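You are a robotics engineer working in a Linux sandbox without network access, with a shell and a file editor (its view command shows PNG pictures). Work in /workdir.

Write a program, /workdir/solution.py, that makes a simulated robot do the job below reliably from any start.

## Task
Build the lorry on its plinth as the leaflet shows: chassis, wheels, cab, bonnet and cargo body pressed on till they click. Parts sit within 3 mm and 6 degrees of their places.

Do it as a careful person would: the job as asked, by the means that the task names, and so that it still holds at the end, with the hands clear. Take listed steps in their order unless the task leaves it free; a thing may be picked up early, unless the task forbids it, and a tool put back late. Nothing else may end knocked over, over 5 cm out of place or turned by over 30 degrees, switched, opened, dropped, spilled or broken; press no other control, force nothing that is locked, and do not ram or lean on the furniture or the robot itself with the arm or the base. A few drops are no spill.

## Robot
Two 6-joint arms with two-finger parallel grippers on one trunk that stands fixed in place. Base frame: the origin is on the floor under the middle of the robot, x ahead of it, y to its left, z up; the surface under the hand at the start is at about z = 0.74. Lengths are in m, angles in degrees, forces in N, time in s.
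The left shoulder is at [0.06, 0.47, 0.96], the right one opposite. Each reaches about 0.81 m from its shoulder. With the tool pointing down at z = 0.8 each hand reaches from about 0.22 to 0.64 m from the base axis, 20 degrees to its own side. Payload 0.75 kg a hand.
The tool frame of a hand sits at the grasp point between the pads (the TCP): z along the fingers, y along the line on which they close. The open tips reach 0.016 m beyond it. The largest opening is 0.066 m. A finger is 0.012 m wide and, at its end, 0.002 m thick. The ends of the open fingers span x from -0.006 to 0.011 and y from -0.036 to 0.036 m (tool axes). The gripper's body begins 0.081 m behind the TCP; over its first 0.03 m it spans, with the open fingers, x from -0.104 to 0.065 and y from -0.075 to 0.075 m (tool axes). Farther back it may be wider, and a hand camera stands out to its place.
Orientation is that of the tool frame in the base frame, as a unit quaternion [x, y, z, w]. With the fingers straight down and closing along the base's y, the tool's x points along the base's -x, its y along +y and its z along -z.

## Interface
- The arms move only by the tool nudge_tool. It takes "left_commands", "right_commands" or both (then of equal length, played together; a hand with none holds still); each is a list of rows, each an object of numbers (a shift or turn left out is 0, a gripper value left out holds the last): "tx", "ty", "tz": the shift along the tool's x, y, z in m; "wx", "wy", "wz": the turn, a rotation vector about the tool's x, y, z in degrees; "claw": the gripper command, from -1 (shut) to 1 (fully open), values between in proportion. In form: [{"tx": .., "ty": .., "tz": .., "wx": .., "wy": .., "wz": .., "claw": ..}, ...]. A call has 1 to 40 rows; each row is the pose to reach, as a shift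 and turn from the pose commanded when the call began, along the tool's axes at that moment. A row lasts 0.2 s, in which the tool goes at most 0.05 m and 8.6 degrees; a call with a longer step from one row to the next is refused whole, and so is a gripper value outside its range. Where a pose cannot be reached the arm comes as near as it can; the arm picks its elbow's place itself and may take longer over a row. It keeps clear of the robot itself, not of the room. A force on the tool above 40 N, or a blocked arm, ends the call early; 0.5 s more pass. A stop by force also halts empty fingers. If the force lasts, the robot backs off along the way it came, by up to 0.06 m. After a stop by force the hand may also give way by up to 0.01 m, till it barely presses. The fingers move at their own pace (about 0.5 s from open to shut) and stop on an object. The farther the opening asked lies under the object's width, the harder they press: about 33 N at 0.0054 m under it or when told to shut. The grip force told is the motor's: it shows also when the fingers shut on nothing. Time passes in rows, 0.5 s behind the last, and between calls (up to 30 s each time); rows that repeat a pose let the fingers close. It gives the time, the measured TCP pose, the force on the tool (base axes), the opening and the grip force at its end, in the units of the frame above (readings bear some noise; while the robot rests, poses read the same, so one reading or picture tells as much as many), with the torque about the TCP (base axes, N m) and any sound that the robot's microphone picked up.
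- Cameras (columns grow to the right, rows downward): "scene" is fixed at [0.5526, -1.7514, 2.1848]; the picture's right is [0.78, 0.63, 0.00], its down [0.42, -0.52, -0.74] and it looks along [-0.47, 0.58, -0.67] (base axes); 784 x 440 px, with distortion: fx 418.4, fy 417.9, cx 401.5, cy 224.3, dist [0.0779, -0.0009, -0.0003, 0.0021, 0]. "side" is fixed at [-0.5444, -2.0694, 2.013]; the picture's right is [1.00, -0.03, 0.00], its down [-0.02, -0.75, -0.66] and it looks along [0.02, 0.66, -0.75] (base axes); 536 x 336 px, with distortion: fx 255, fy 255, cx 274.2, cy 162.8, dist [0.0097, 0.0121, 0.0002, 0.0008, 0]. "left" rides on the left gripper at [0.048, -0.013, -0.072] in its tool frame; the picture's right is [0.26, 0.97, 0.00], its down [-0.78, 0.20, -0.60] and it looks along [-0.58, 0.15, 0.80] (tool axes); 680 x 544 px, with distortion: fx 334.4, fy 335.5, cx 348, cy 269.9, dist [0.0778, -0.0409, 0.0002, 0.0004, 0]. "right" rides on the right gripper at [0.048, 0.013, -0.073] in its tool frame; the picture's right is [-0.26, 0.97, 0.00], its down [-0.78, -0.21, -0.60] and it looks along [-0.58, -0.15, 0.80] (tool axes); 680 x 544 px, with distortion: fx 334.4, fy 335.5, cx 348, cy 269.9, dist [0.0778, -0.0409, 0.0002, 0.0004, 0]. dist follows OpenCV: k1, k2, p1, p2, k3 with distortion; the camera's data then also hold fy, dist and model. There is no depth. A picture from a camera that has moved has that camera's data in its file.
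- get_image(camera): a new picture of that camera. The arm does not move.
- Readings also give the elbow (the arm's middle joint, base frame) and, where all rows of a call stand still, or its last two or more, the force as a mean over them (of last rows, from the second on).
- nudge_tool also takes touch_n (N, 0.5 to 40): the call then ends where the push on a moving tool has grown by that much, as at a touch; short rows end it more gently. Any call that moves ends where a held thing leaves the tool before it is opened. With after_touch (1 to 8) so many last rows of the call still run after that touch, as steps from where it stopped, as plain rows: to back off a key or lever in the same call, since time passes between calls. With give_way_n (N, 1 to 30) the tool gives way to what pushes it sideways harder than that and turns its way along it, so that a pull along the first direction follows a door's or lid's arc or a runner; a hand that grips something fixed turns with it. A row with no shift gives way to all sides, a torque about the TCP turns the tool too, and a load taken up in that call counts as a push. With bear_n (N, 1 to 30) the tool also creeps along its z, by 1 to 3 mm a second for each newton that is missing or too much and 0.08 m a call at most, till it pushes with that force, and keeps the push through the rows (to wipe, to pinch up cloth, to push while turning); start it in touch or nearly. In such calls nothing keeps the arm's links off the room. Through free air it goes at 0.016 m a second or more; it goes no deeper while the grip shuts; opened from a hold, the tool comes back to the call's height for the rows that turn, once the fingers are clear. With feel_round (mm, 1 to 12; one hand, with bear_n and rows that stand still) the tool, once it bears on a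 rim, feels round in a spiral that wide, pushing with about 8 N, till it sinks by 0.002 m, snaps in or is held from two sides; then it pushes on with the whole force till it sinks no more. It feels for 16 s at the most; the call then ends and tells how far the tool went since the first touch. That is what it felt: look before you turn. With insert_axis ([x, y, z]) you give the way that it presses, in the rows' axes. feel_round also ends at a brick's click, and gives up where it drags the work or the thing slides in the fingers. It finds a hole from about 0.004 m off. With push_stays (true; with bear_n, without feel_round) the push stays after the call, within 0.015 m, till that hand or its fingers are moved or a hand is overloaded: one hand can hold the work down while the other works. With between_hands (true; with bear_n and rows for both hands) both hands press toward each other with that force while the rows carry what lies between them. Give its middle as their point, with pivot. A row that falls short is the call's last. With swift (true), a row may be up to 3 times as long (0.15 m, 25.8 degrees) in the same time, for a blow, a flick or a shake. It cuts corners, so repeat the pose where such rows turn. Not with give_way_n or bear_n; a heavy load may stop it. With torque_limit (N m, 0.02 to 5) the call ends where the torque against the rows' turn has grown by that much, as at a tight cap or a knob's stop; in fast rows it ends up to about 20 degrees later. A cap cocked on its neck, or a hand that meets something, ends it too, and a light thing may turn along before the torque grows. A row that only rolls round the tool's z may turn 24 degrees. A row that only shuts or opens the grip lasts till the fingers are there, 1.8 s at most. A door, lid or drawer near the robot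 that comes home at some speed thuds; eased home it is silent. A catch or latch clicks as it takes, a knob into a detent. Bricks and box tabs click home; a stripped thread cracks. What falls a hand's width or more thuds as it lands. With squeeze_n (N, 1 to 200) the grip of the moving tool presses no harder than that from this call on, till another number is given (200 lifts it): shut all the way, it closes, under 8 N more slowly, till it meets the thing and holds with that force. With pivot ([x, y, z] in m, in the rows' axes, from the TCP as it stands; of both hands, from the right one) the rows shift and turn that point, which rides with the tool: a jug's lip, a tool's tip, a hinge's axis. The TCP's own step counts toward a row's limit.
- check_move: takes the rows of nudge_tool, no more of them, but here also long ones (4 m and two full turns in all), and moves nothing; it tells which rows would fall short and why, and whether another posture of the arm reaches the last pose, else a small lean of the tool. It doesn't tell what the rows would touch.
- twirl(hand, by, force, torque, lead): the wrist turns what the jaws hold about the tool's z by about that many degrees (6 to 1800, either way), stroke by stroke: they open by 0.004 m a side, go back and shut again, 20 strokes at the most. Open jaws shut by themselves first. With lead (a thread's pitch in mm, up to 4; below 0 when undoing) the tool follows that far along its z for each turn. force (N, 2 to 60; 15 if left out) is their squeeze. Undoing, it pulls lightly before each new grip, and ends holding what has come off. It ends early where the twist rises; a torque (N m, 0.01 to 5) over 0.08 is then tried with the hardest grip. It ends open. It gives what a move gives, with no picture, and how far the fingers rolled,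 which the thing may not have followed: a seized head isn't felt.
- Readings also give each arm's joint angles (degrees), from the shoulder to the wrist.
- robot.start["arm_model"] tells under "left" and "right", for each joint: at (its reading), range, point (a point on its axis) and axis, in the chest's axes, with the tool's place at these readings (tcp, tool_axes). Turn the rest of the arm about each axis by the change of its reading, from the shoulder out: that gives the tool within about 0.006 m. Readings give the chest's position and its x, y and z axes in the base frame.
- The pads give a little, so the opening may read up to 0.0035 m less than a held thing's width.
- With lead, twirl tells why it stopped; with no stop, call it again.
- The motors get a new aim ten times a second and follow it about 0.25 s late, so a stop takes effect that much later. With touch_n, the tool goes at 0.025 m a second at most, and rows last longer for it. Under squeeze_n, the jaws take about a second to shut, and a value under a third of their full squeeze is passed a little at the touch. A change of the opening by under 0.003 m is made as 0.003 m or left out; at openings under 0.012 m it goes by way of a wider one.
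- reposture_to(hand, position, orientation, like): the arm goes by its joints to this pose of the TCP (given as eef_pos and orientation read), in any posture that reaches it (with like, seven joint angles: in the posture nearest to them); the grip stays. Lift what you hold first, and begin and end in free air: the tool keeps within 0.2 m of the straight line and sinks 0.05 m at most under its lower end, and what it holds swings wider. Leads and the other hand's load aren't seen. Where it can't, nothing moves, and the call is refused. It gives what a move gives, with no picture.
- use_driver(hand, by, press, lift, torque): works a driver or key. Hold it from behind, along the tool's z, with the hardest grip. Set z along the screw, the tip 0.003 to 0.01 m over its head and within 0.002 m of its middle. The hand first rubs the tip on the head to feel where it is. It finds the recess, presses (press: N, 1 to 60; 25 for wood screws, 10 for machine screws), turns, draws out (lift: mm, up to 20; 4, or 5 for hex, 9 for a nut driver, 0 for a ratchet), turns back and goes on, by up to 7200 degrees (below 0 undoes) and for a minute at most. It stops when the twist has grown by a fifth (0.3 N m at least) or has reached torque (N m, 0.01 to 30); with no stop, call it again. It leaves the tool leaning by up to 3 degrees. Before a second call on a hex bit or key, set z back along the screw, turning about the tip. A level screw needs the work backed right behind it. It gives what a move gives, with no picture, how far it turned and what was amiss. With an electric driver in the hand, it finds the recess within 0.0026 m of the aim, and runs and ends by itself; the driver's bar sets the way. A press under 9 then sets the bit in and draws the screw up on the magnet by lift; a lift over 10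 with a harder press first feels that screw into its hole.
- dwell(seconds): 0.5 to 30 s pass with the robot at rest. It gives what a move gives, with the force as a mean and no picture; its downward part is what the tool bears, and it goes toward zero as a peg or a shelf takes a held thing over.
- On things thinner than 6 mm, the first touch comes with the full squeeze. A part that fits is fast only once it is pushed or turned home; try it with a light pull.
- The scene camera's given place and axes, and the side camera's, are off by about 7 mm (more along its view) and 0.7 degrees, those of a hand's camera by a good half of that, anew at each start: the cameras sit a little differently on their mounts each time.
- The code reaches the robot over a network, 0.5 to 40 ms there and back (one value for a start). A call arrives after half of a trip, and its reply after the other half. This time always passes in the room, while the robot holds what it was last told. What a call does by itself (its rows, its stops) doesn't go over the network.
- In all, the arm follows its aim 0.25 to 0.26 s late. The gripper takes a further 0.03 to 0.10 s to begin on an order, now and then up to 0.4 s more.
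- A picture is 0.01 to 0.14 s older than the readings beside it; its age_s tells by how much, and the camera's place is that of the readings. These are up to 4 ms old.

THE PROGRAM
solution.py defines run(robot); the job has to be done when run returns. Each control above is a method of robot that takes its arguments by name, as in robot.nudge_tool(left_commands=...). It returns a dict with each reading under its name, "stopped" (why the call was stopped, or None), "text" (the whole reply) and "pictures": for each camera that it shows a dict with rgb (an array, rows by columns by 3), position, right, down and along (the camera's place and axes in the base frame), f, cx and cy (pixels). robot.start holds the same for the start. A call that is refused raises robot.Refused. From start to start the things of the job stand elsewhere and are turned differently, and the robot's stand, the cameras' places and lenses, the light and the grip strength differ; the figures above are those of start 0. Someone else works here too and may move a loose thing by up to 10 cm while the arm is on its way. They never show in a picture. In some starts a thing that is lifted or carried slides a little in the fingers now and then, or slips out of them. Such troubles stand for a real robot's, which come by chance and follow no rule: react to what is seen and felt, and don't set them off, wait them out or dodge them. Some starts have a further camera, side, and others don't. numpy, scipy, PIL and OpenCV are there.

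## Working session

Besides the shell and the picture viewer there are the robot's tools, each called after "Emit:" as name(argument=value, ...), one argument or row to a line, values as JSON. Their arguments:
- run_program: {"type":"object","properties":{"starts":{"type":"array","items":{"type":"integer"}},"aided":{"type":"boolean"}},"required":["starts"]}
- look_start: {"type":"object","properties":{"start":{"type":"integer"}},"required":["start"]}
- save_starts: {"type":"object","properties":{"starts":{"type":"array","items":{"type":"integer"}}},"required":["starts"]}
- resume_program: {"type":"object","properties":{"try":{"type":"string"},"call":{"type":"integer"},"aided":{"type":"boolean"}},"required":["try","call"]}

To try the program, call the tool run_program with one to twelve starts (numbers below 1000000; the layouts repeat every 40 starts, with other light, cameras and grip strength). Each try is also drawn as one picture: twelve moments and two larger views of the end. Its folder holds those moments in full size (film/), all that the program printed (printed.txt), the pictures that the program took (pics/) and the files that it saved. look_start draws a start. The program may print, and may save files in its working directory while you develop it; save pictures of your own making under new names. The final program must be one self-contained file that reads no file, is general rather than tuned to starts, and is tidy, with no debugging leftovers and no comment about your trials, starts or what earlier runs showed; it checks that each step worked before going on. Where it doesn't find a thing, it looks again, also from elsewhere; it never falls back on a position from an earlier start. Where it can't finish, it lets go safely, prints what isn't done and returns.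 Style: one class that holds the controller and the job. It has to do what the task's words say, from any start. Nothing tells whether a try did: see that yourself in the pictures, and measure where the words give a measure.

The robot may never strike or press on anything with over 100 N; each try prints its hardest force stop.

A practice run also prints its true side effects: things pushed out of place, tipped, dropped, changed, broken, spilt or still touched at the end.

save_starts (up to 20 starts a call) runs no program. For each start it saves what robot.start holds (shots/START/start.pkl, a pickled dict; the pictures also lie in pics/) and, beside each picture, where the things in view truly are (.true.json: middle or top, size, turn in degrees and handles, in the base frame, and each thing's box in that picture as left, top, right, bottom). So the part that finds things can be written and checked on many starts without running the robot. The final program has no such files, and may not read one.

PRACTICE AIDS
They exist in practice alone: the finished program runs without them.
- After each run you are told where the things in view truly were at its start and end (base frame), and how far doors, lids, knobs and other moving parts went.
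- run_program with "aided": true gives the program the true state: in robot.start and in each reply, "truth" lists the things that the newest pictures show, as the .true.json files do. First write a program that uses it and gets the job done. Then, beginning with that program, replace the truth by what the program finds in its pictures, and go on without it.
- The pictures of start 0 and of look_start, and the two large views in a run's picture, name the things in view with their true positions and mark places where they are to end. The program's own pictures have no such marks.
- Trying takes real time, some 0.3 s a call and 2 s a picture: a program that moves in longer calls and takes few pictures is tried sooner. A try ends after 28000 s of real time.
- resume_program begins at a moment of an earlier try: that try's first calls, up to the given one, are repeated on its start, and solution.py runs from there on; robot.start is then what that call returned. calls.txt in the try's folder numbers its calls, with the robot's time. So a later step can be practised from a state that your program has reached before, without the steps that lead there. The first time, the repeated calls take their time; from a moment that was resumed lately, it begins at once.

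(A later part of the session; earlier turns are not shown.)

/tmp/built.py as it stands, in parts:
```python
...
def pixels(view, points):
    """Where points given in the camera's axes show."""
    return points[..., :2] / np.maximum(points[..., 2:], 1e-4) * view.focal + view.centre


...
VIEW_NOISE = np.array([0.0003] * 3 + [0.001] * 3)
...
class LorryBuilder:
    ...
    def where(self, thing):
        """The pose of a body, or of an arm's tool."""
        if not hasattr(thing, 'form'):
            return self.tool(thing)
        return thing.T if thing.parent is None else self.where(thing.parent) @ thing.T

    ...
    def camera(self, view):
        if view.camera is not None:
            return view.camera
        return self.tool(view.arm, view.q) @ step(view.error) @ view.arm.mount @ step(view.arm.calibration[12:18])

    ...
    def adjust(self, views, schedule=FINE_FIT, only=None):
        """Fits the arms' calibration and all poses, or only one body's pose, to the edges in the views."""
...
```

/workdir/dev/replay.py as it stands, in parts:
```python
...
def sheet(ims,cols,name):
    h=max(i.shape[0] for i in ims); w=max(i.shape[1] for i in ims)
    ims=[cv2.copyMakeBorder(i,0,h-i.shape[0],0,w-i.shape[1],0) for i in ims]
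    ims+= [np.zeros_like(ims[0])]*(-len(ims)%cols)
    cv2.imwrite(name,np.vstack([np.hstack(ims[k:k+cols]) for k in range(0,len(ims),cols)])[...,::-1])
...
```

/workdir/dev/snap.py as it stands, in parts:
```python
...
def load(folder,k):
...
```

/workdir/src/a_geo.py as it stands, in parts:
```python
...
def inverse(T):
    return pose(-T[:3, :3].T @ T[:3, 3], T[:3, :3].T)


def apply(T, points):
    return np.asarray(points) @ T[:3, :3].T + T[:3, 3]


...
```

```bash
cd /workdir && grep -n -B22 -A12 "cargo is not where" runs/027_start3/log.txt | cut -c1-260
```

```text
687-  creep e8 n15 (left/aside/press) 10.2/0.6/0 9.8/0.5/1 9.3/0.7/0 9.1/0.6/0 8.8/0.7/0 8.5/0.4/0 6.0/0.3/0 4.8/0.4/0 3.0/0.8/0 2.2/0.6/0 0.1/0.9/0 -0.1/0.7/2 -0.2/0.7/4 -0.2/0.7/6 -0.2/0.9/4
688-  look [224, 225] tool [ 0.1  0.1 -0.3] plinth [-0.2  0.1  0. ] hand [-0.8  0.   0.   0.1  3.4 -0. ] left:0.69/137 righ:0.54/121 plin:0.59/2432 stee:0.14/51 tank:0.55/650 carg:0.58/165
689- 1714 14 tank: crept [-1.   0.3  0.2] [ 0.   3.  -0.1]
690-        truth: est-true rel. plinth [ 0.1  0.4 -0.6] tilt 0 (plinth [-7.6  4.6  0.2])
691-  #1226 nudge_ l n2 [0. 0. 0.] F[ 2.3 -2.1  1.4] w65.8 g0 head pan, tilt: [16.7, 62.7]
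692-  #1227 nudge_ l n6 [ -2.2   4.5 -53.6] F[-5.7  3.9 -1.1] w65.8 g0 head pan, tilt: [16.7, 62.7]
693-  look [226, 227] tool [-0.5 -0.3 -0.2] plinth [ 0.1 -0.1 -0. ] left:0.64/183 righ:0.49/171 plin:0.59/3581 stee:0.13/51 tank:0.53/645 carg:0.51/255
694-  #1231 nudge_ r n23 [  55.5  356.3 -273.1] F[-0.8  0.1 -0.5] w66.0 g0 head pan, tilt: [16.7, 62.7]
695-  #1232 nudge_ l n2 [0. 0. 0.] F[-1.6  1.8 -0.9] w65.8 g0 head pan, tilt: [16.7, 62.7]
696-  #1233 nudge_ l n30 [-94.2  19.9 -65.1] F[ 1.5 -1.5  0.6] w65.8 g0 head pan, tilt: [16.7, 62.7]
697-  look [228] tool [-0.2 -0.6  0.8] plinth [-0.1  0.1  0. ] left:0.73/130 righ:0.65/384 plin:0.64/1511 carg:0.38/126 drum:0.62/83 drum:0.67/84 tail:0.53/90
698-  #1236 nudge_ l n22 [33.8 81.5 67.1] F[-1.5 -0.3 -1. ] w65.8 g0 head pan, tilt: [16.7, 62.7]
699-  look [229] tool [-0.8 -0.6 -0.8] plinth [-0.  0. -0.] left:0.79/84 righ:0.62/252 plin:0.56/1554 seat:0.17/57 tank:0.53/188 carg:0.42/44 drum:0.58/55 drum:0.63/76
700-  #1239 nudge_ l n18 [ -6.4 -70.6  36.5] F[-4.5  3.9 -1.5] w65.8 g0 head pan, tilt: [16.7, 62.7]
701-  look [230] tool [ 0.5 -0.2 -0.3] plinth [-0. -0. -0.] left:0.71/187 righ:0.54/114 plin:0.60/1422 tank:0.51/213
702- 1749 14 tank: result [0.5 0.3 2.7] score 0.51 click False 
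703-        truth: est-true rel. plinth [ 0.4  0.4 -0.4] tilt 0 (plinth [-7.6  4.6  0.2])
704- 1749 15 cargo: plan left 0.7 regrasp False hands 0 [-5.1 48.2 40.4] [179.6   0.   11.8]
705-  #1242 nudge_ l n2 [0. 0. 0.] F[ 1.2 -0.7  0.4] w27.8 g0 head pan, tilt: [16.7, 62.7]
706-  #1243 nudge_ l n40 [166.1  -4.   92.9] F[ 1.4 -2.8  1.7] w27.8 g0 head pan, tilt: [16.7, 62.7]
707-  #1244 nudge_ l n4 [-4.2 -6.7 40.8] F[ 1.7 -4.7  0. ] w27.8 g0 head pan, tilt: [16.7, 62.7]
708-  look [231] tool [ 0.1 -0.2  1.2] plinth [-0.  0. -0.] plin:0.24/544 chas:0.25/453 whee:0.21/217 bonn:0.29/171 carg:0.10/652 whee:0.21/262
709: 1764 15 cargo: SETBACK RuntimeError('the cargo is not where it was') 
710-    at attempt><lambda>>fit>seize>clasp>fail
711-  #1248 nudge_ l n10 [ -2.6   3.1 -44.7] F[-0.4  1.1 -0.6] w27.8 g0 head pan, tilt: [16.7, 62.7]
712-  #1249 nudge_ l n40 [  83.7 -525.2 -180.5] F[ 0.4 -0.4  1.4] w27.8 g0 head pan, tilt: [16.7, 62.7]
713-  #1251 nudge_ r n2 [0. 0. 0.] F[0.1 1.6 0.6] w66.0 g0 head pan, tilt: [16.7, 62.7]
714-  #1252 nudge_ r n19 [112.5 381.9  54. ] F[ 0.1 -1.3 -0.3] w66.0 g0 head pan, tilt: [16.7, 62.7]
715-  look [232] tool [ 0.1 -0.9  0.4] plinth [-0.  0. -0.] left:0.72/45 righ:0.63/490 plin:0.54/1751 drum:0.64/77 drum:0.65/100 whee:0.61/242 tail:0.58/122
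716-  #1255 nudge_ r n9 [ 87.1 -51.   45.4] F[1.2 1.1 0.8] w66.0 g0 head pan, tilt: [16.7, 62.7]
717-  look [233] tool [0.  0.3 0.3] plinth [-0. -0.  0.] left:0.67/182 righ:0.65/313 plin:0.54/1290 drum:0.59/94 whee:0.70/132 tail:0.65/94
718-  #1258 nudge_ r n21 [-171.3  -53.9   37.6] F[-0.7 -5.  -1.7] w66.0 g0 head pan, tilt: [16.7, 62.7]
719-  look [234] tool [ 1.2  0.6 -0.6] plinth [-0.1 -0.   0. ] righ:0.43/459 plin:0.55/1185 wind:0.41/49 whee:0.53/191
720- 1795 15 cargo: judge cargo found True sure False at [ 300.6 -121.   772. ] up [ 0.  0. 10.] | 8456(c7719 s0.60 n1889) 5730(c6766 s0.48 n1780) 4968(c6493 s0.42 n1729) 4697(c6981 s0.39 n1805) 
721-  #1261 nudge_ r n2 [0. 0. 0.] F[-0.3 -0.4 -0.2] w66.0 g0 head pan, tilt: [16.7, 62.7]
```

```bash
cd /workdir && grep -n -B26 -A22 "drum is not seated" runs/027_start0/log.txt | cut -c1-260; echo; grep -n -B14 -A5 "drum sits badly" runs/027_start2/log.txt | cut -c1-260
```

```text
922-  #1582 nudge_ l n4 [-1.2  1.8  6.4] F[ 2.9 -0.6 -0.1] w26.5 g33 
923-  #1583 nudge_ l n3 [-0.1 -0.1 -0.1] F[-0.3 -0.4 -0.8] w26.5 g33 
924-  #1584 nudge_ l n3 [-0.  -0.1 -0.1] F[ 0.7 -0.1 -0.3] w26.5 g33 
925-  look [275, 276] tool [ 0.4  0.2 -0.3] plinth [ 0. -0. -0.] hand [ 0.2 -0.  -0.1 -0.  -0.4 -0.1] left:0.72/271 righ:0.81/59 plin:0.58/3047 tank:0.37/536 drum:0.36/189
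926- 2150 16 drum: before [-0.2 -0.9 14.7] [-0.2 -0.4 -0.1]
927-        truth: est-true rel. plinth [ 0.6  0.3 -0.1] tilt 1 (plinth [-4.2  1.1  0.5])
928-  creep e10 n26 (left/aside/press) 14.8/1.0/0 14.9/1.7/-0 14.6/1.6/-1 14.4/1.5/-2 14.4/1.2/-2 14.2/1.0/-3 14.1/0.9/0 13.4/0.4/-0 13.2/0.6/0 13.0/0.8/1 11.7/0.3/0 10.8/0.6/0 10.6/0.6/2 10.3/1.0/2 9.8/0.4/1 9.4/0.4/2 9.1/0.1/2 7.7/0.6/1 5.7/0.5/0 4.0/0.5/0 3
929- 2173 16 drum: search drum from 0.32 [0. 0. 0.] [0. 0. 0.]
930-  look [277, 278] tool [0.3 0.2 0.1] plinth [ 0.  -0.1 -0. ] hand [ 2.3 -0.1  0.  -0.1 -1.5 -0.1] left:0.71/266 righ:0.82/59 plin:0.57/2833 tank:0.37/553 drum:0.32/185
931- 2173 16 drum: crept [-0.1 -0.3  1.1] [ 0.2 -1.7 -0.1]
932-        truth: est-true rel. plinth [ 0.1 -0.8  1.2] tilt 1 (plinth [-4.2  1.1  0.5])
933-  #1618 nudge_ l n2 [0. 0. 0.] F[ 0.5 -0.1  0. ] w39.4 g0 
934-  #1619 nudge_ l n6 [  2.7  -1.3 -54.6] F[ 0.2  0.2 -0.3] w39.4 g0 
935- 2180 16 drum: search drum from 0.31 [0. 0. 0.] [0. 0. 0.]
936-  look [279, 280] tool [ 0.1 -0.1 -0.1] plinth [-0.  -0.1  0. ] left:0.71/357 righ:0.70/92 plin:0.55/3509 tank:0.38/511 drum:0.31/273
937-  #1623 nudge_ r n20 [ 252.7 -123.7 -448.3] F[-1.   0.2 -0.1] w65.9 g0 
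938-  #1624 nudge_ l n2 [0. 0. 0.] F[ 0.8 -0.1 -1. ] w65.9 g0 
939-  #1625 nudge_ l n27 [ 75.8  17.2 -16.2] F[-0.5  0.2 -1. ] w65.9 g0 
940-  look [281] tool [ 0.3 -0.4 -0.2] plinth [-0.  0.  0.] left:0.71/152 righ:0.58/495 plin:0.53/1323 tank:0.33/192 drum:0.45/112 tail:0.56/97
941-  #1628 nudge_ l n36 [58.1 48.  38.8] F[-1.1 -0.5 -0.5] w65.9 g0 
942-  look [282] tool [-0.6 -0.3 -0.6] plinth [-0.  0. -0.] left:0.81/174 righ:0.55/268 plin:0.43/2464 chas:0.44/2202 whee:0.24/107 whee:0.19/139 cab:0.43/663 tank:0.37/200 drum:0.04/135 drum:0.50/76
943-  #1631 nudge_ l n40 [87.8 73.9 57.4] F[-3.4  3.6 -0.8] w65.9 g0 
944-  #1632 nudge_ l n26 [ 6.2 10.8 22.4] F[-3.6  6.3 -2. ] w65.9 g0 
945-  look [283] tool [ 0.1 -0.3 -0.6] plinth [ 0. -0.  0.] left:0.66/236 righ:0.58/174 plin:0.55/1980 whee:0.37/95 tank:0.20/164 drum:0.10/129
946- 2223 16 drum: result [2.6 9.6 2.2] score 0.10 click False 
947-        truth: est-true rel. plinth [-2.6 -1.   9.8] tilt 0 (plinth [-4.2  1.   0.5])
948: 2223 16 drum: SETBACK RuntimeError('the drum is not seated') 
949-    at attempt><lambda>>fit>confirm>fail
950-  #1636 nudge_ l n6 [  2.9  -9.4 -14.6] F[-1.8  4.5 -1.8] w65.9 g0 
951-  #1637 nudge_ l n35 [-165.8 -373.7   84.6] F[1.1 0.6 0.6] w65.9 g0 
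952-  #1638 nudge_ l n2 [0. 0. 0.] F[0.2 0.2 0.2] w65.9 g0 
953-  #1639 nudge_ l n17 [ -62.8 -358.8   63.9] F[-0.9  2.1 -0.6] w65.9 g0 
954-  look [284] tool [-0.  -0.4 -0.5] plinth [0. 0. 0.] left:0.72/128 righ:0.60/454 plin:0.60/1186 tank:0.16/85 whee:0.58/78 tail:0.56/90
955-  #1642 nudge_ l n37 [78.4 89.5 54.7] F[0.6 0.1 0.2] w65.9 g0 
956-  look [285] tool [-1.  -0.6 -0.3] plinth [-0.  0. -0.] left:0.81/205 righ:0.57/236 plin:0.44/2019 whee:0.27/138 whee:0.24/170 bonn:0.44/150 tank:0.37/153 drum:0.53/66 whee:0.62/85
957-  #1645 nudge_ l n40 [106.  109.7  55.9] F[-4.1  4.9 -1.8] w65.9 g0 
958-  #1646 nudge_ l n25 [-19.  -29.2  32.4] F[-0.3  1.2 -0.9] w65.9 g0 
959-  look [286] tool [ 0.1  0.1 -0.5] plinth [-0. -0.  0.] left:0.73/133 righ:0.67/286 plin:0.58/2004 tank:0.24/237
960- 2268 16 drum: judge drum found True sure False at [439.2 125.7 836.4] up [  1.   0. -10.] | 854(c951 s0.49 n383) 602(c896 s0.37 n291) 97(c469 s0.16 n298) 58(c322 s0.17 n307) 
961-  #1649 nudge_ l n2 [0. 0. 0.] F[ 0.7 -2.   0. ] w65.9 g0 
962-  #1650 nudge_ l n36 [ 24.1 -34.6  74.7] F[ 0.7 -1.4 -0.1] w65.9 g0 
963-  look [287] tool [ 0.1 -0.2 -0.3] plinth [-0.  0.  0.] left:0.62/216 righ:0.54/85 plin:0.49/1505 tank:0.33/304
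964-  #1653 nudge_ l n9 [-15.2  35.9   6.1] F[ 2.1 -1.3  0.1] w65.9 g0 
965-  look [288] tool [ 0.2 -0.2 -0.7] plinth [-0.  0.  0.] left:0.79/83 righ:0.56/341 plin:0.46/1803 whee:0.21/163 tank:0.31/341 drum:0.50/42 tail:0.48/44
966-  #1656 nudge_ l n34 [-23.7 -57.1  26.1] F[-2.8  3.4 -2.8] w65.9 g0 
967-  look [289] tool [-0.   0.4 -0.7] plinth [ 0. -0. -0.] left:0.75/131 righ:0.52/169 plin:0.62/1509 tank:0.26/117
968- 2295 16 drum: judge drum found True sure True at [438.1 125.7 836.4] up [  0.   0. -10.] | 1583(c1884 s0.47 n429) 1022(c1723 s0.33 n440) 257(c860 s0.20 n444) 109(c612 s0.16 n467) 
969-  #1659 nudge_ l n2 [0. 0. 0.] F[-1.6  2.2 -1.1] w65.9 g0 
970- 2298 16 drum: ends -0.34 

967-  #1578 nudge_ r n3 [ 0.7 -0.3 -0.2] F[2.8 3.1 0.2] w26.3 g32 
968-  #1579 nudge_ r n3 [ 0.  -0.1 -0.1] F[0.9 1.4 0. ] w26.3 g32 
969-  #1580 nudge_ r n3 [ 0.5  0.1 -0.3] F[1.2 1.7 0.2] w26.3 g32 
970-  look [305, 306] tool [ 0.3  0.2 -0.1] plinth [0. 0. 0.] hand [ 0.   0.   0.   0.1 -0.3  0. ] left:0.75/108 righ:0.54/373 plin:0.52/3166 whee:0.20/135 seat:0.12/81 tank:0.31/333 drum:0.32/248 drum:0.30/174 whee:0.59/131
971- 2261 17 drum: before [-0.7  0.4 13.2] [0.2 0.4 0.2]
972-        truth: est-true rel. plinth [ 0.5 -0.5  0.2] tilt 1 (plinth [ 0.8 -2.6  0.5])
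973-  creep e10 n36 (left/aside/press) 12.3/0.9/3 10.5/1.1/-0 10.3/0.2/1 10.1/0.4/1 10.1/1.0/3 9.9/1.3/1 9.9/0.8/1 10.0/0.8/3 10.0/0.9/3 10.0/2.6/4 9.9/2.6/1 9.2/1.2/0 8.8/1.0/3 6.4/1.6/0 3.1/1.6/0 0.1/1.4/2 -0.1/0.9/6 -0.0/0.7/7
974- 2291 17 drum: search drum from 0.28 [12.  -0.3  5.8] [ -0.3 -19.7   0.7]
975-  look [307, 308] tool [-0.2 -0.  -0. ] plinth [-0.1  0.1 -0. ] hand [ 0.4  0.3 -0.9  0.7 17.  -0.9] left:0.76/101 righ:0.52/332 plin:0.51/3004 whee:0.20/135 seat:0.12/81 tank:0.30/361 drum:0.35/253 drum:0.34/194 whee:0.58/131
976- 2291 17 drum: crept [10.2 -0.5  5.4] [ -0.2 -17.    0.6]
977-        truth: est-true rel. plinth [0.2 4.1 4.5] tilt 1 (plinth [ 0.7 -2.5  0.5])
978-  #1624 nudge_ r n4 [ 12.2   1.6 -17.3] F[ 0.7  1.2 -0.8] w26.3 g32 
979- 2297 17 drum: search drum from 0.34 [0. 0. 0.] [0. 0. 0.]
980-  look [309, 310] tool [ 0.5 -0.1 -0.2] plinth [ 0.  -0.1 -0. ] hand [ 0.1 -0.3  0.3 -0.6 -0.6 -0.3] left:0.76/104 righ:0.54/371 plin:0.53/3101 whee:0.25/135 seat:0.13/81 tank:0.27/348 drum:0.34/248 drum:0.35/206 whee:0.57/131
981: 2297 17 drum: SETBACK RuntimeError('the drum sits badly in the fingers') 
982-    at attempt><lambda>>fit>insert>lower>check_grip
983-  #1629 nudge_ l n10 [  2.2   3.3 -45. ] F[-0.3  0.6  0.9] w65.9 g0 
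984-  #1631 nudge_ r n10 [  1.8  -1.  -44.7] F[-2.3 -1.9 -0.6] w26.3 g32 
985-  #1632 nudge_ l n15 [ 307.2   36.8 -117.5] F[0.6 0.3 1.2] w65.9 g0 
986-  #1633 nudge_ r n22 [-313.4 -209.6 -350.5] F[1.4 0.4 1.9] w26.3 g32 
```

```bash
cd /workdir && cat dev/zoom.py; dev/py zoom.py 027_start2 17 305 306 307 308
```

```text
"""zoom.py folder index(part) k1 k2.. : crops round a part, raw and with the fitted outline (state of the NEXT view)"""
from snap import *
import pickle
folder,index=sys.argv[1],int(sys.argv[2]); ims=[]
for k in map(int,sys.argv[3:]):
    b,arm,view,tag=load(folder,k); view.noise=VIEW_NOISE/5; b.adjust([view]); body=b.parts[index]
    P=apply(inverse(b.camera(view))@b.where(body),np.vstack(body.form.corners)); uv=pixels(view,P); c=(uv.min(0)+uv.max(0))/2; h=np.ptp(uv,axis=0).max()/2*1.5+4
    size=440; s=size/(2*h); M=np.array([[s,0,-s*(c[0]-h)],[0,s,-s*(c[1]-h)]]); im=cv2.warpAffine(view.rgb,M,(size,size),flags=cv2.INTER_CUBIC)
    im=(255*np.clip(im/160,0,1)**0.6).astype(np.uint8); items,owners=b.scene(view)
    e=outline(view,items,[i for i,o in enumerate(owners) if o is not None],max(1.0,7/s))
    for u,v in e.uv@M[:,:2].T+M[:,2]: cv2.circle(im,(int(round(u)),int(round(v))),1,(255,0,255),-1)
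    cv2.putText(im,'%d %.2f'%(k,body.score),(5,20),0,0.6,(0,255,0),2); ims.append(im)
sheet(ims,3,'/tmp/ov.png')
```

View /tmp/ov.png

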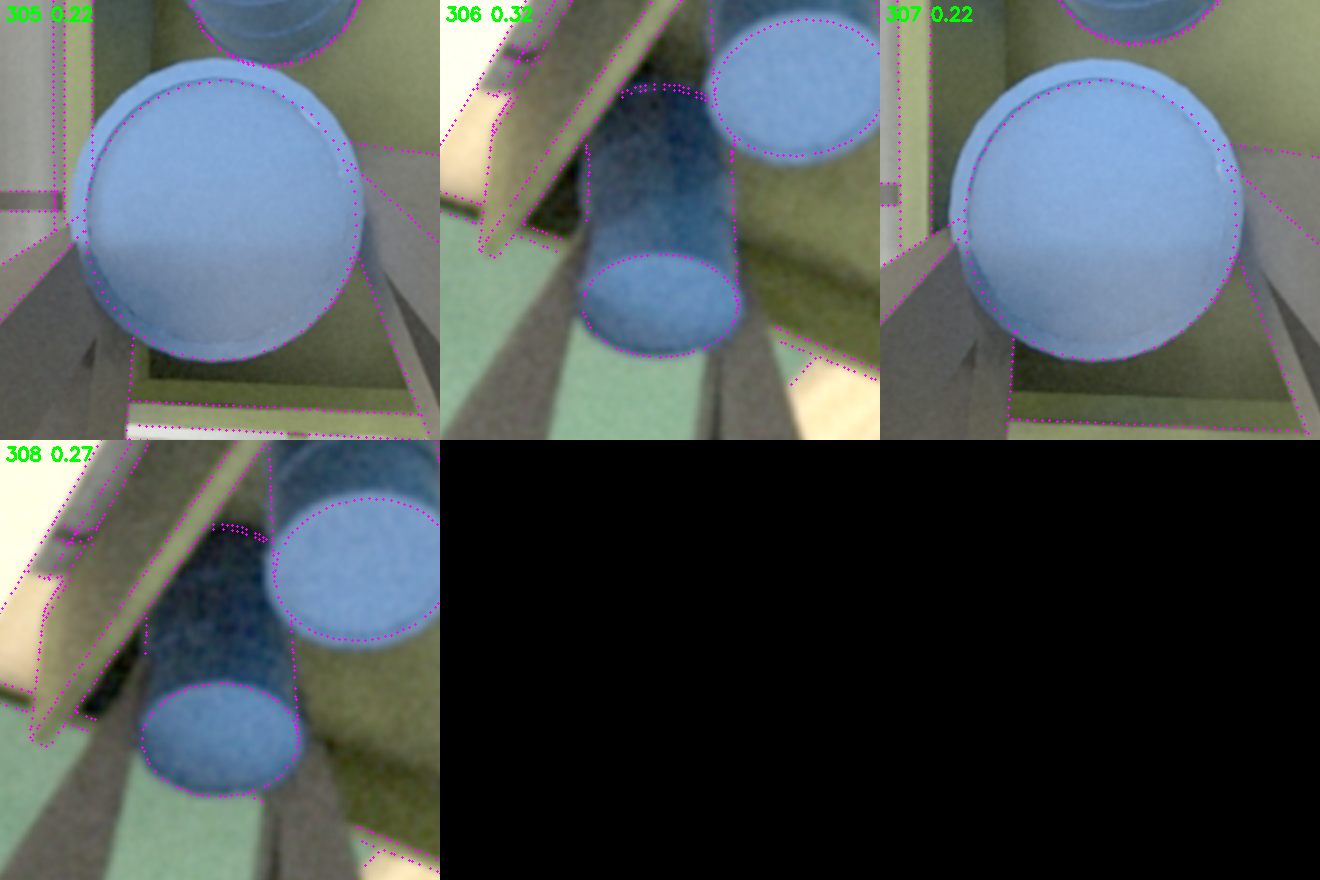

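```bash
cd /workdir && grep -n "look \[" runs/027_start2/log.txt | grep "drum" | cut -c1-230 | tail -22; cat dev/replay.py | head -30; sed -n 1,175p src/a_geo.py | grep -n "def " 
```

```text
989:  look [311] tool [-0.5 -1.1  0.5] plinth [-0.  0. -0.] hand [  2.6   0.7  -4.    3.9 -15.5   1.2] righ:0.84/205 drum:0.53/80
997:  look [312] tool [-0.5  0.4 -0.1] plinth [-0.   0.7 -0.1] righ:0.85/202 drum:0.59/154
1002:  look [313] tool [-1.  -0.8 -1.1] plinth [-0. -0.  0.] righ:0.61/460 drum:0.41/196 whee:0.65/120
1005:  look [314] tool [-0.5 -0.1 -0.6] plinth [-0. -0.  0.] righ:0.62/464 drum:0.42/211 whee:0.64/121
1009:  look [315] tool [ 0.1 -0.2 -0.2] plinth [-0. -0.  0.] righ:0.66/413 drum:0.37/235 whee:0.57/114
1016:  look [316] tool [ 0.5 -0.2 -0. ] plinth [ 0.  -0.7  0.2] hand [ 1.3 -0.2 -1.1 -0.1 -4.   0.4] righ:0.59/223 plin:0.45/1014 chas:0.45/1014 tank:0.29/141 carg:0.44/557 drum:0.06/96 drum:0.28/191
1020:  look [317, 318] tool [-0.8 -0.   0.4] plinth [ 0.2 -0.4 -0.2] hand [-1.7  0.5  2.9  1.1  2.2  1.3] righ:0.66/405 plin:0.50/3688 stee:0.12/207 wind:0.37/47 tank:0.30/476 drum:0.12/115 drum:0.32/369
1024:  look [319, 320] tool [-0.2  0.3 -0.1] plinth [ 0.  -0.1  0. ] hand [-0.1  0.   0.1 -0.   0.   0. ] righ:0.69/363 plin:0.49/3608 stee:0.13/194 wind:0.34/46 tank:0.29/522 drum:0.12/136 drum:0.33/353 whee:0.38/103
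1029:  look [321, 322] tool [-0.1 -0.5 -0.1] plinth [ 0.2 -0.1 -0. ] hand [-0.2 -0.1  0.5 -0.3 -1.3  0.2] righ:0.69/345 plin:0.48/3496 stee:0.12/188 wind:0.32/47 tank:0.28/534 drum:0.15/183 drum:0.38/232 whee:0.30/127
1035:  look [323, 324] tool [0.2 0.2 0.2] plinth [-0.  0.  0.] righ:0.70/354 plin:0.49/4182 stee:0.12/188 wind:0.32/47 tank:0.28/586 drum:0.22/234 drum:0.40/250 whee:0.37/128
1070:  look [333] tool [ 0.3 -1.1  0.9] plinth [-0.4 -0.8  0.2] hand [-0.6 -0.  -0.1 -0.1  1.7 -0.1] left:0.81/57 righ:0.61/111 plin:0.54/363 drum:0.38/92 whee:0.36/584
1074:  look [334, 335] tool [ 0.2 -0.1 -0.2] plinth [-0.5 -0.5  0.3] hand [-0.2  0.2  0.7  0.4 -0.7 -0.4] left:0.77/272 righ:0.61/111 plin:0.54/2002 drum:0.35/128 drum:0.29/102 whee:0.37/833
1077:  look [336, 337] tool [ 0.2  0.  -0.1] plinth [-0.1  0.   0. ] hand [ 0.  -0.  -0.  -0.   0.  -0.1] left:0.78/270 righ:0.60/118 plin:0.53/1896 drum:0.28/144 drum:0.29/103 whee:0.37/844
1082:  look [338, 339] tool [-0.1 -0.1  0.1] plinth [-0.2  0.2  0. ] hand [ 0.6 -0.1  0.1 -0.3 -0.5  0.1] left:0.76/235 righ:0.38/54 plin:0.51/1752 drum:0.25/122 drum:0.35/99 whee:0.37/615
1087:  look [340, 341] tool [-0.3  0.1 -0.5] plinth [ 0. -0.  0.] left:0.78/339 righ:0.61/123 plin:0.51/3083 drum:0.27/213 drum:0.27/151 whee:0.46/741
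1104:  look [345] tool [-1.6  1.  -0.3] plinth [ 0.3  0.5 -0.3] hand [-0.7 -0.2  1.  -0.8  3.4 -0.5] left:0.67/236 plin:0.50/910 drum:0.41/163 drum:0.30/42 tail:0.61/148
1107:  look [346, 347] tool [-0.3 -0.  -0.1] plinth [-0.1  0.1  0.1] hand [ 0.2  0.1 -0.2  0.2  0.6 -0.2] left:0.69/443 righ:0.65/174 plin:0.48/2363 whee:0.19/145 drum:0.29/272 drum:0.26/81 tail:0.60/337
1112:  look [348, 349] tool [-0.8 -0.   0.1] plinth [-0.  0.  0.] hand [ 0.   0.  -0.   0.  -0.1 -0.1] left:0.71/415 righ:0.63/164 plin:0.47/2298 whee:0.19/145 drum:0.25/238 drum:0.26/62 tail:0.57/326
1117:  look [350, 351] tool [-0.2 -0.2 -0.8] plinth [ 0.1 -0.   0.1] hand [ 0.   0.   0.2  0.   0.  -0. ] left:0.70/221 righ:0.60/47 plin:0.48/1805 whee:0.20/145 drum:0.13/131 tail:0.50/154
1122:  look [352, 353] tool [-1.1 -0.  -0.1] plinth [-0.1 -0.1 -0. ] left:0.71/290 righ:0.63/160 plin:0.50/2515 whee:0.22/145 drum:0.22/217 drum:0.25/109 tail:0.58/243
1143:  look [356] tool [-0.2  1.4 -0.9] plinth [ 0.5  1.5 -0.1] left:0.63/252 righ:0.63/443 plin:0.54/1749 wind:0.36/52 drum:0.23/48 drum:0.27/55
1145:  look [357] tool [-0.2  0.7 -0.5] plinth [-0.3 -0.   0. ] left:0.73/253 righ:0.57/289 plin:0.44/2222 whee:0.23/111 whee:0.23/144 seat:0.11/56 drum:0.24/67 drum:0.33/64 whee:0.45/191
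"""offline: rebuild the survey state from a run's raw.pkl"""
import pickle,glob,os,sys,time
sys.path.insert(0,'/workdir/dev')
import build; build.load(globals())
from truth import truth
np.set_printoptions(precision=2,suppress=True,linewidth=200)
RUNS={int(d.split('start')[1]):d for d in sorted(glob.glob('/workdir/runs/009_start*')+glob.glob('/workdir/runs/01[0-3]_start*')) if os.path.exists(d+'/raw.pkl')}
def replay(start,folder=None):
    raw=pickle.load(open((folder or RUNS[start])+'/raw.pkl','rb'))
    class R:
        start=raw[0][2]
        def get_image(s,camera):
            c,p,r=raw.pop(0); assert c==camera; b.read(r); return {'pictures':{c:p}}
    b=LorryBuilder(R()); b.face=lambda *a,**k:None; b.park=lambda *a,**k:None
    return b,b.survey()
def overlay(b,view,scale=1,only=None,crop=None):
    items,owners=b.scene(view)
    im=cv2.resize(np.clip(view.rgb,0,255).astype(np.uint8),None,fx=scale,fy=scale,interpolation=cv2.INTER_CUBIC)
    ch=[i for i,o in enumerate(owners) if o is not None and (only is None or any(o is x for x in only))]
    if ch:
        e=outline(view,items,ch,2.0)
        for u,v in (e.uv+.5)*scale-.5: cv2.circle(im,(int(round(u)),int(round(v))),0,(255,0,255),-1)
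    return im
def sheet(ims,cols,name):
    h=max(i.shape[0] for i in ims); w=max(i.shape[1] for i in ims)
    ims=[cv2.copyMakeBorder(i,0,h-i.shape[0],0,w-i.shape[1],0) for i in ims]
    ims+= [np.zeros_like(ims[0])]*(-len(ims)%cols)
    cv2.imwrite(name,np.vstack([np.hstack(ims[k:k+cols]) for k in range(0,len(ims),cols)])[...,::-1])
def crop(b,view,body,size=300,dots=True,pad=1.25):
    P=apply(inverse(b.camera(view))@b.where(body),np.vstack(body.form.corners)); uv=pixels(view,P); c=(uv.min(0)+uv.max(0))/2; h=np.ptp(uv,axis=0).max()/2*pad+4
19:def unit(v):
23:def turn(axis, degrees):
27:def pose(position=(0, 0, 0), rotation=np.eye(3)):
33:def inverse(T):
37:def apply(T, points):
41:def step(v):
46:def gap(A, B):
52:def adjoint(T):
60:def ring(axis, outline, level):
64:def prism(axis, outline, low, high, paint):
68:def box(x, y, z, paint):
72:def rod(axis, at, radius, low, high, paint, tip=None):
79:def mirrored(solids, axis='y'):
84:def shape(solids, spacing=0.001):
111:def centre(form):
115:def cast(items, origin, rays):
146:def aspects(form, count=150):
161:def rests(form, is_round):
```

```bash
cd /workdir && cat > dev/zoomraw.py <<'E'
"""zoomraw.py folder index k.. : crops with contrast stretch, no dots"""
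from snap import *
folder,index=sys.argv[1],int(sys.argv[2]); ims=[]
for k in map(int,sys.argv[3:]):
    b,arm,view,tag=load(folder,k); view.noise=VIEW_NOISE/5; b.adjust([view]); body=b.parts[index]
    P=apply(inverse(b.camera(view))@b.where(body),np.vstack(body.form.corners)); uv=pixels(view,P); c=(uv.min(0)+uv.max(0))/2; h=np.ptp(uv,axis=0).max()/2*1.3+4
    size=440; s=size/(2*h); M=np.array([[s,0,-s*(c[0]-h)],[0,s,-s*(c[1]-h)]]); im=cv2.warpAffine(view.rgb,M,(size,size),flags=cv2.INTER_CUBIC)
    im=(255*np.clip(im/np.percentile(im[100:-100,100:-100],99),0,1)**0.8).astype(np.uint8)
    cv2.putText(im,'%d %.2f'%(k,body.score),(5,20),0,0.6,(0,255,0),2); ims.append(im)
sheet(ims,3,'/tmp/ov.png')
E
dev/py zoomraw.py 027_start2 17 311 312 313 314 315 318; sed -n 60,110p src/a_geo.py
```

```text
def ring(axis, outline, level):
    return np.insert(np.asarray(outline, float), 'xyz'.index(axis), level, axis=1)


def prism(axis, outline, low, high, paint):
    return ring(axis, outline, low), ring(axis, outline, high), paint


def box(x, y, z, paint):
    return prism('z', [(x[0], y[0]), (x[1], y[0]), (x[1], y[1]), (x[0], y[1])], z[0], z[1], paint)


def rod(axis, at, radius, low, high, paint, tip=None):
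    """A cylinder or, with a tip radius, a cone."""
    angles = np.arange(20) * np.pi / 10
    circle = np.c_[np.cos(angles), np.sin(angles)] * 1.006
    return ring(axis, at + circle * radius, low), ring(axis, at + circle * (tip or radius), high), paint


def mirrored(solids, axis='y'):
    flip = 1 - 2 * np.eye(3)['xyz'.index(axis)]
    return solids + [(a * flip, b * flip, paint) for a, b, paint in solids]


def shape(solids, spacing=0.001):
    """Face planes for ray casting and points along all edges."""
    planes, corners, rows = [], [], []
    for index, (a, b, _) in enumerate(solids):
        a, b, n = a / 1000, b / 1000, len(a)
        a2, b2 = np.roll(a, -1, 0), np.roll(b, -1, 0)
        normals = unit(np.vstack([np.cross(b2 - a, b - a2), np.cross(a, a2).sum(0), np.cross(b, b2).sum(0)]))
        corners.append(np.vstack([a, b]))
        middles = np.vstack([(a + a2 + b + b2) / 4, a.mean(0), b.mean(0)])
        normals *= np.sign(((middles - corners[-1].mean(0)) * normals).sum(1))[:, None]
        planes.append(np.c_[normals, (normals * middles).sum(1)][np.arange(22) % (n + 2)])
        for i in range(n):
            for p, q, other in ((a[i], a2[i], n), (b[i], b2[i], n + 1), (a[i], b[i], (i - 1) % n)):
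                length = np.linalg.norm(q - p)
                count = max(1, round(length / spacing))
                along = (np.arange(count)[:, None] + 0.5) / count
                facts = np.r_[unit(q - p), normals[i], normals[other], index, length / count]
                rows.append(np.c_[p + along * (q - p), np.tile(facts, (count, 1))])
    rows, every = np.vstack(rows), np.vstack(corners)
    return Record(planes=np.array(planes), corners=corners, paints=np.array([PAINTS.index(s[2]) for s in solids]),
                  lows=np.array([c.min(0) for c in corners]), highs=np.array([c.max(0) for c in corners]),
                  low=every.min(0), high=every.max(0), size=np.linalg.norm(np.ptp(every, axis=0)),
                  points=rows[:, :3], tangents=rows[:, 3:6],
                  faces=rows[:, 6:12].reshape(-1, 2, 3), solid=rows[:, 12].astype(int), lengths=rows[:, 13],
                  lottery=np.arange(len(rows)) * 0.6180339887 % 1)
```

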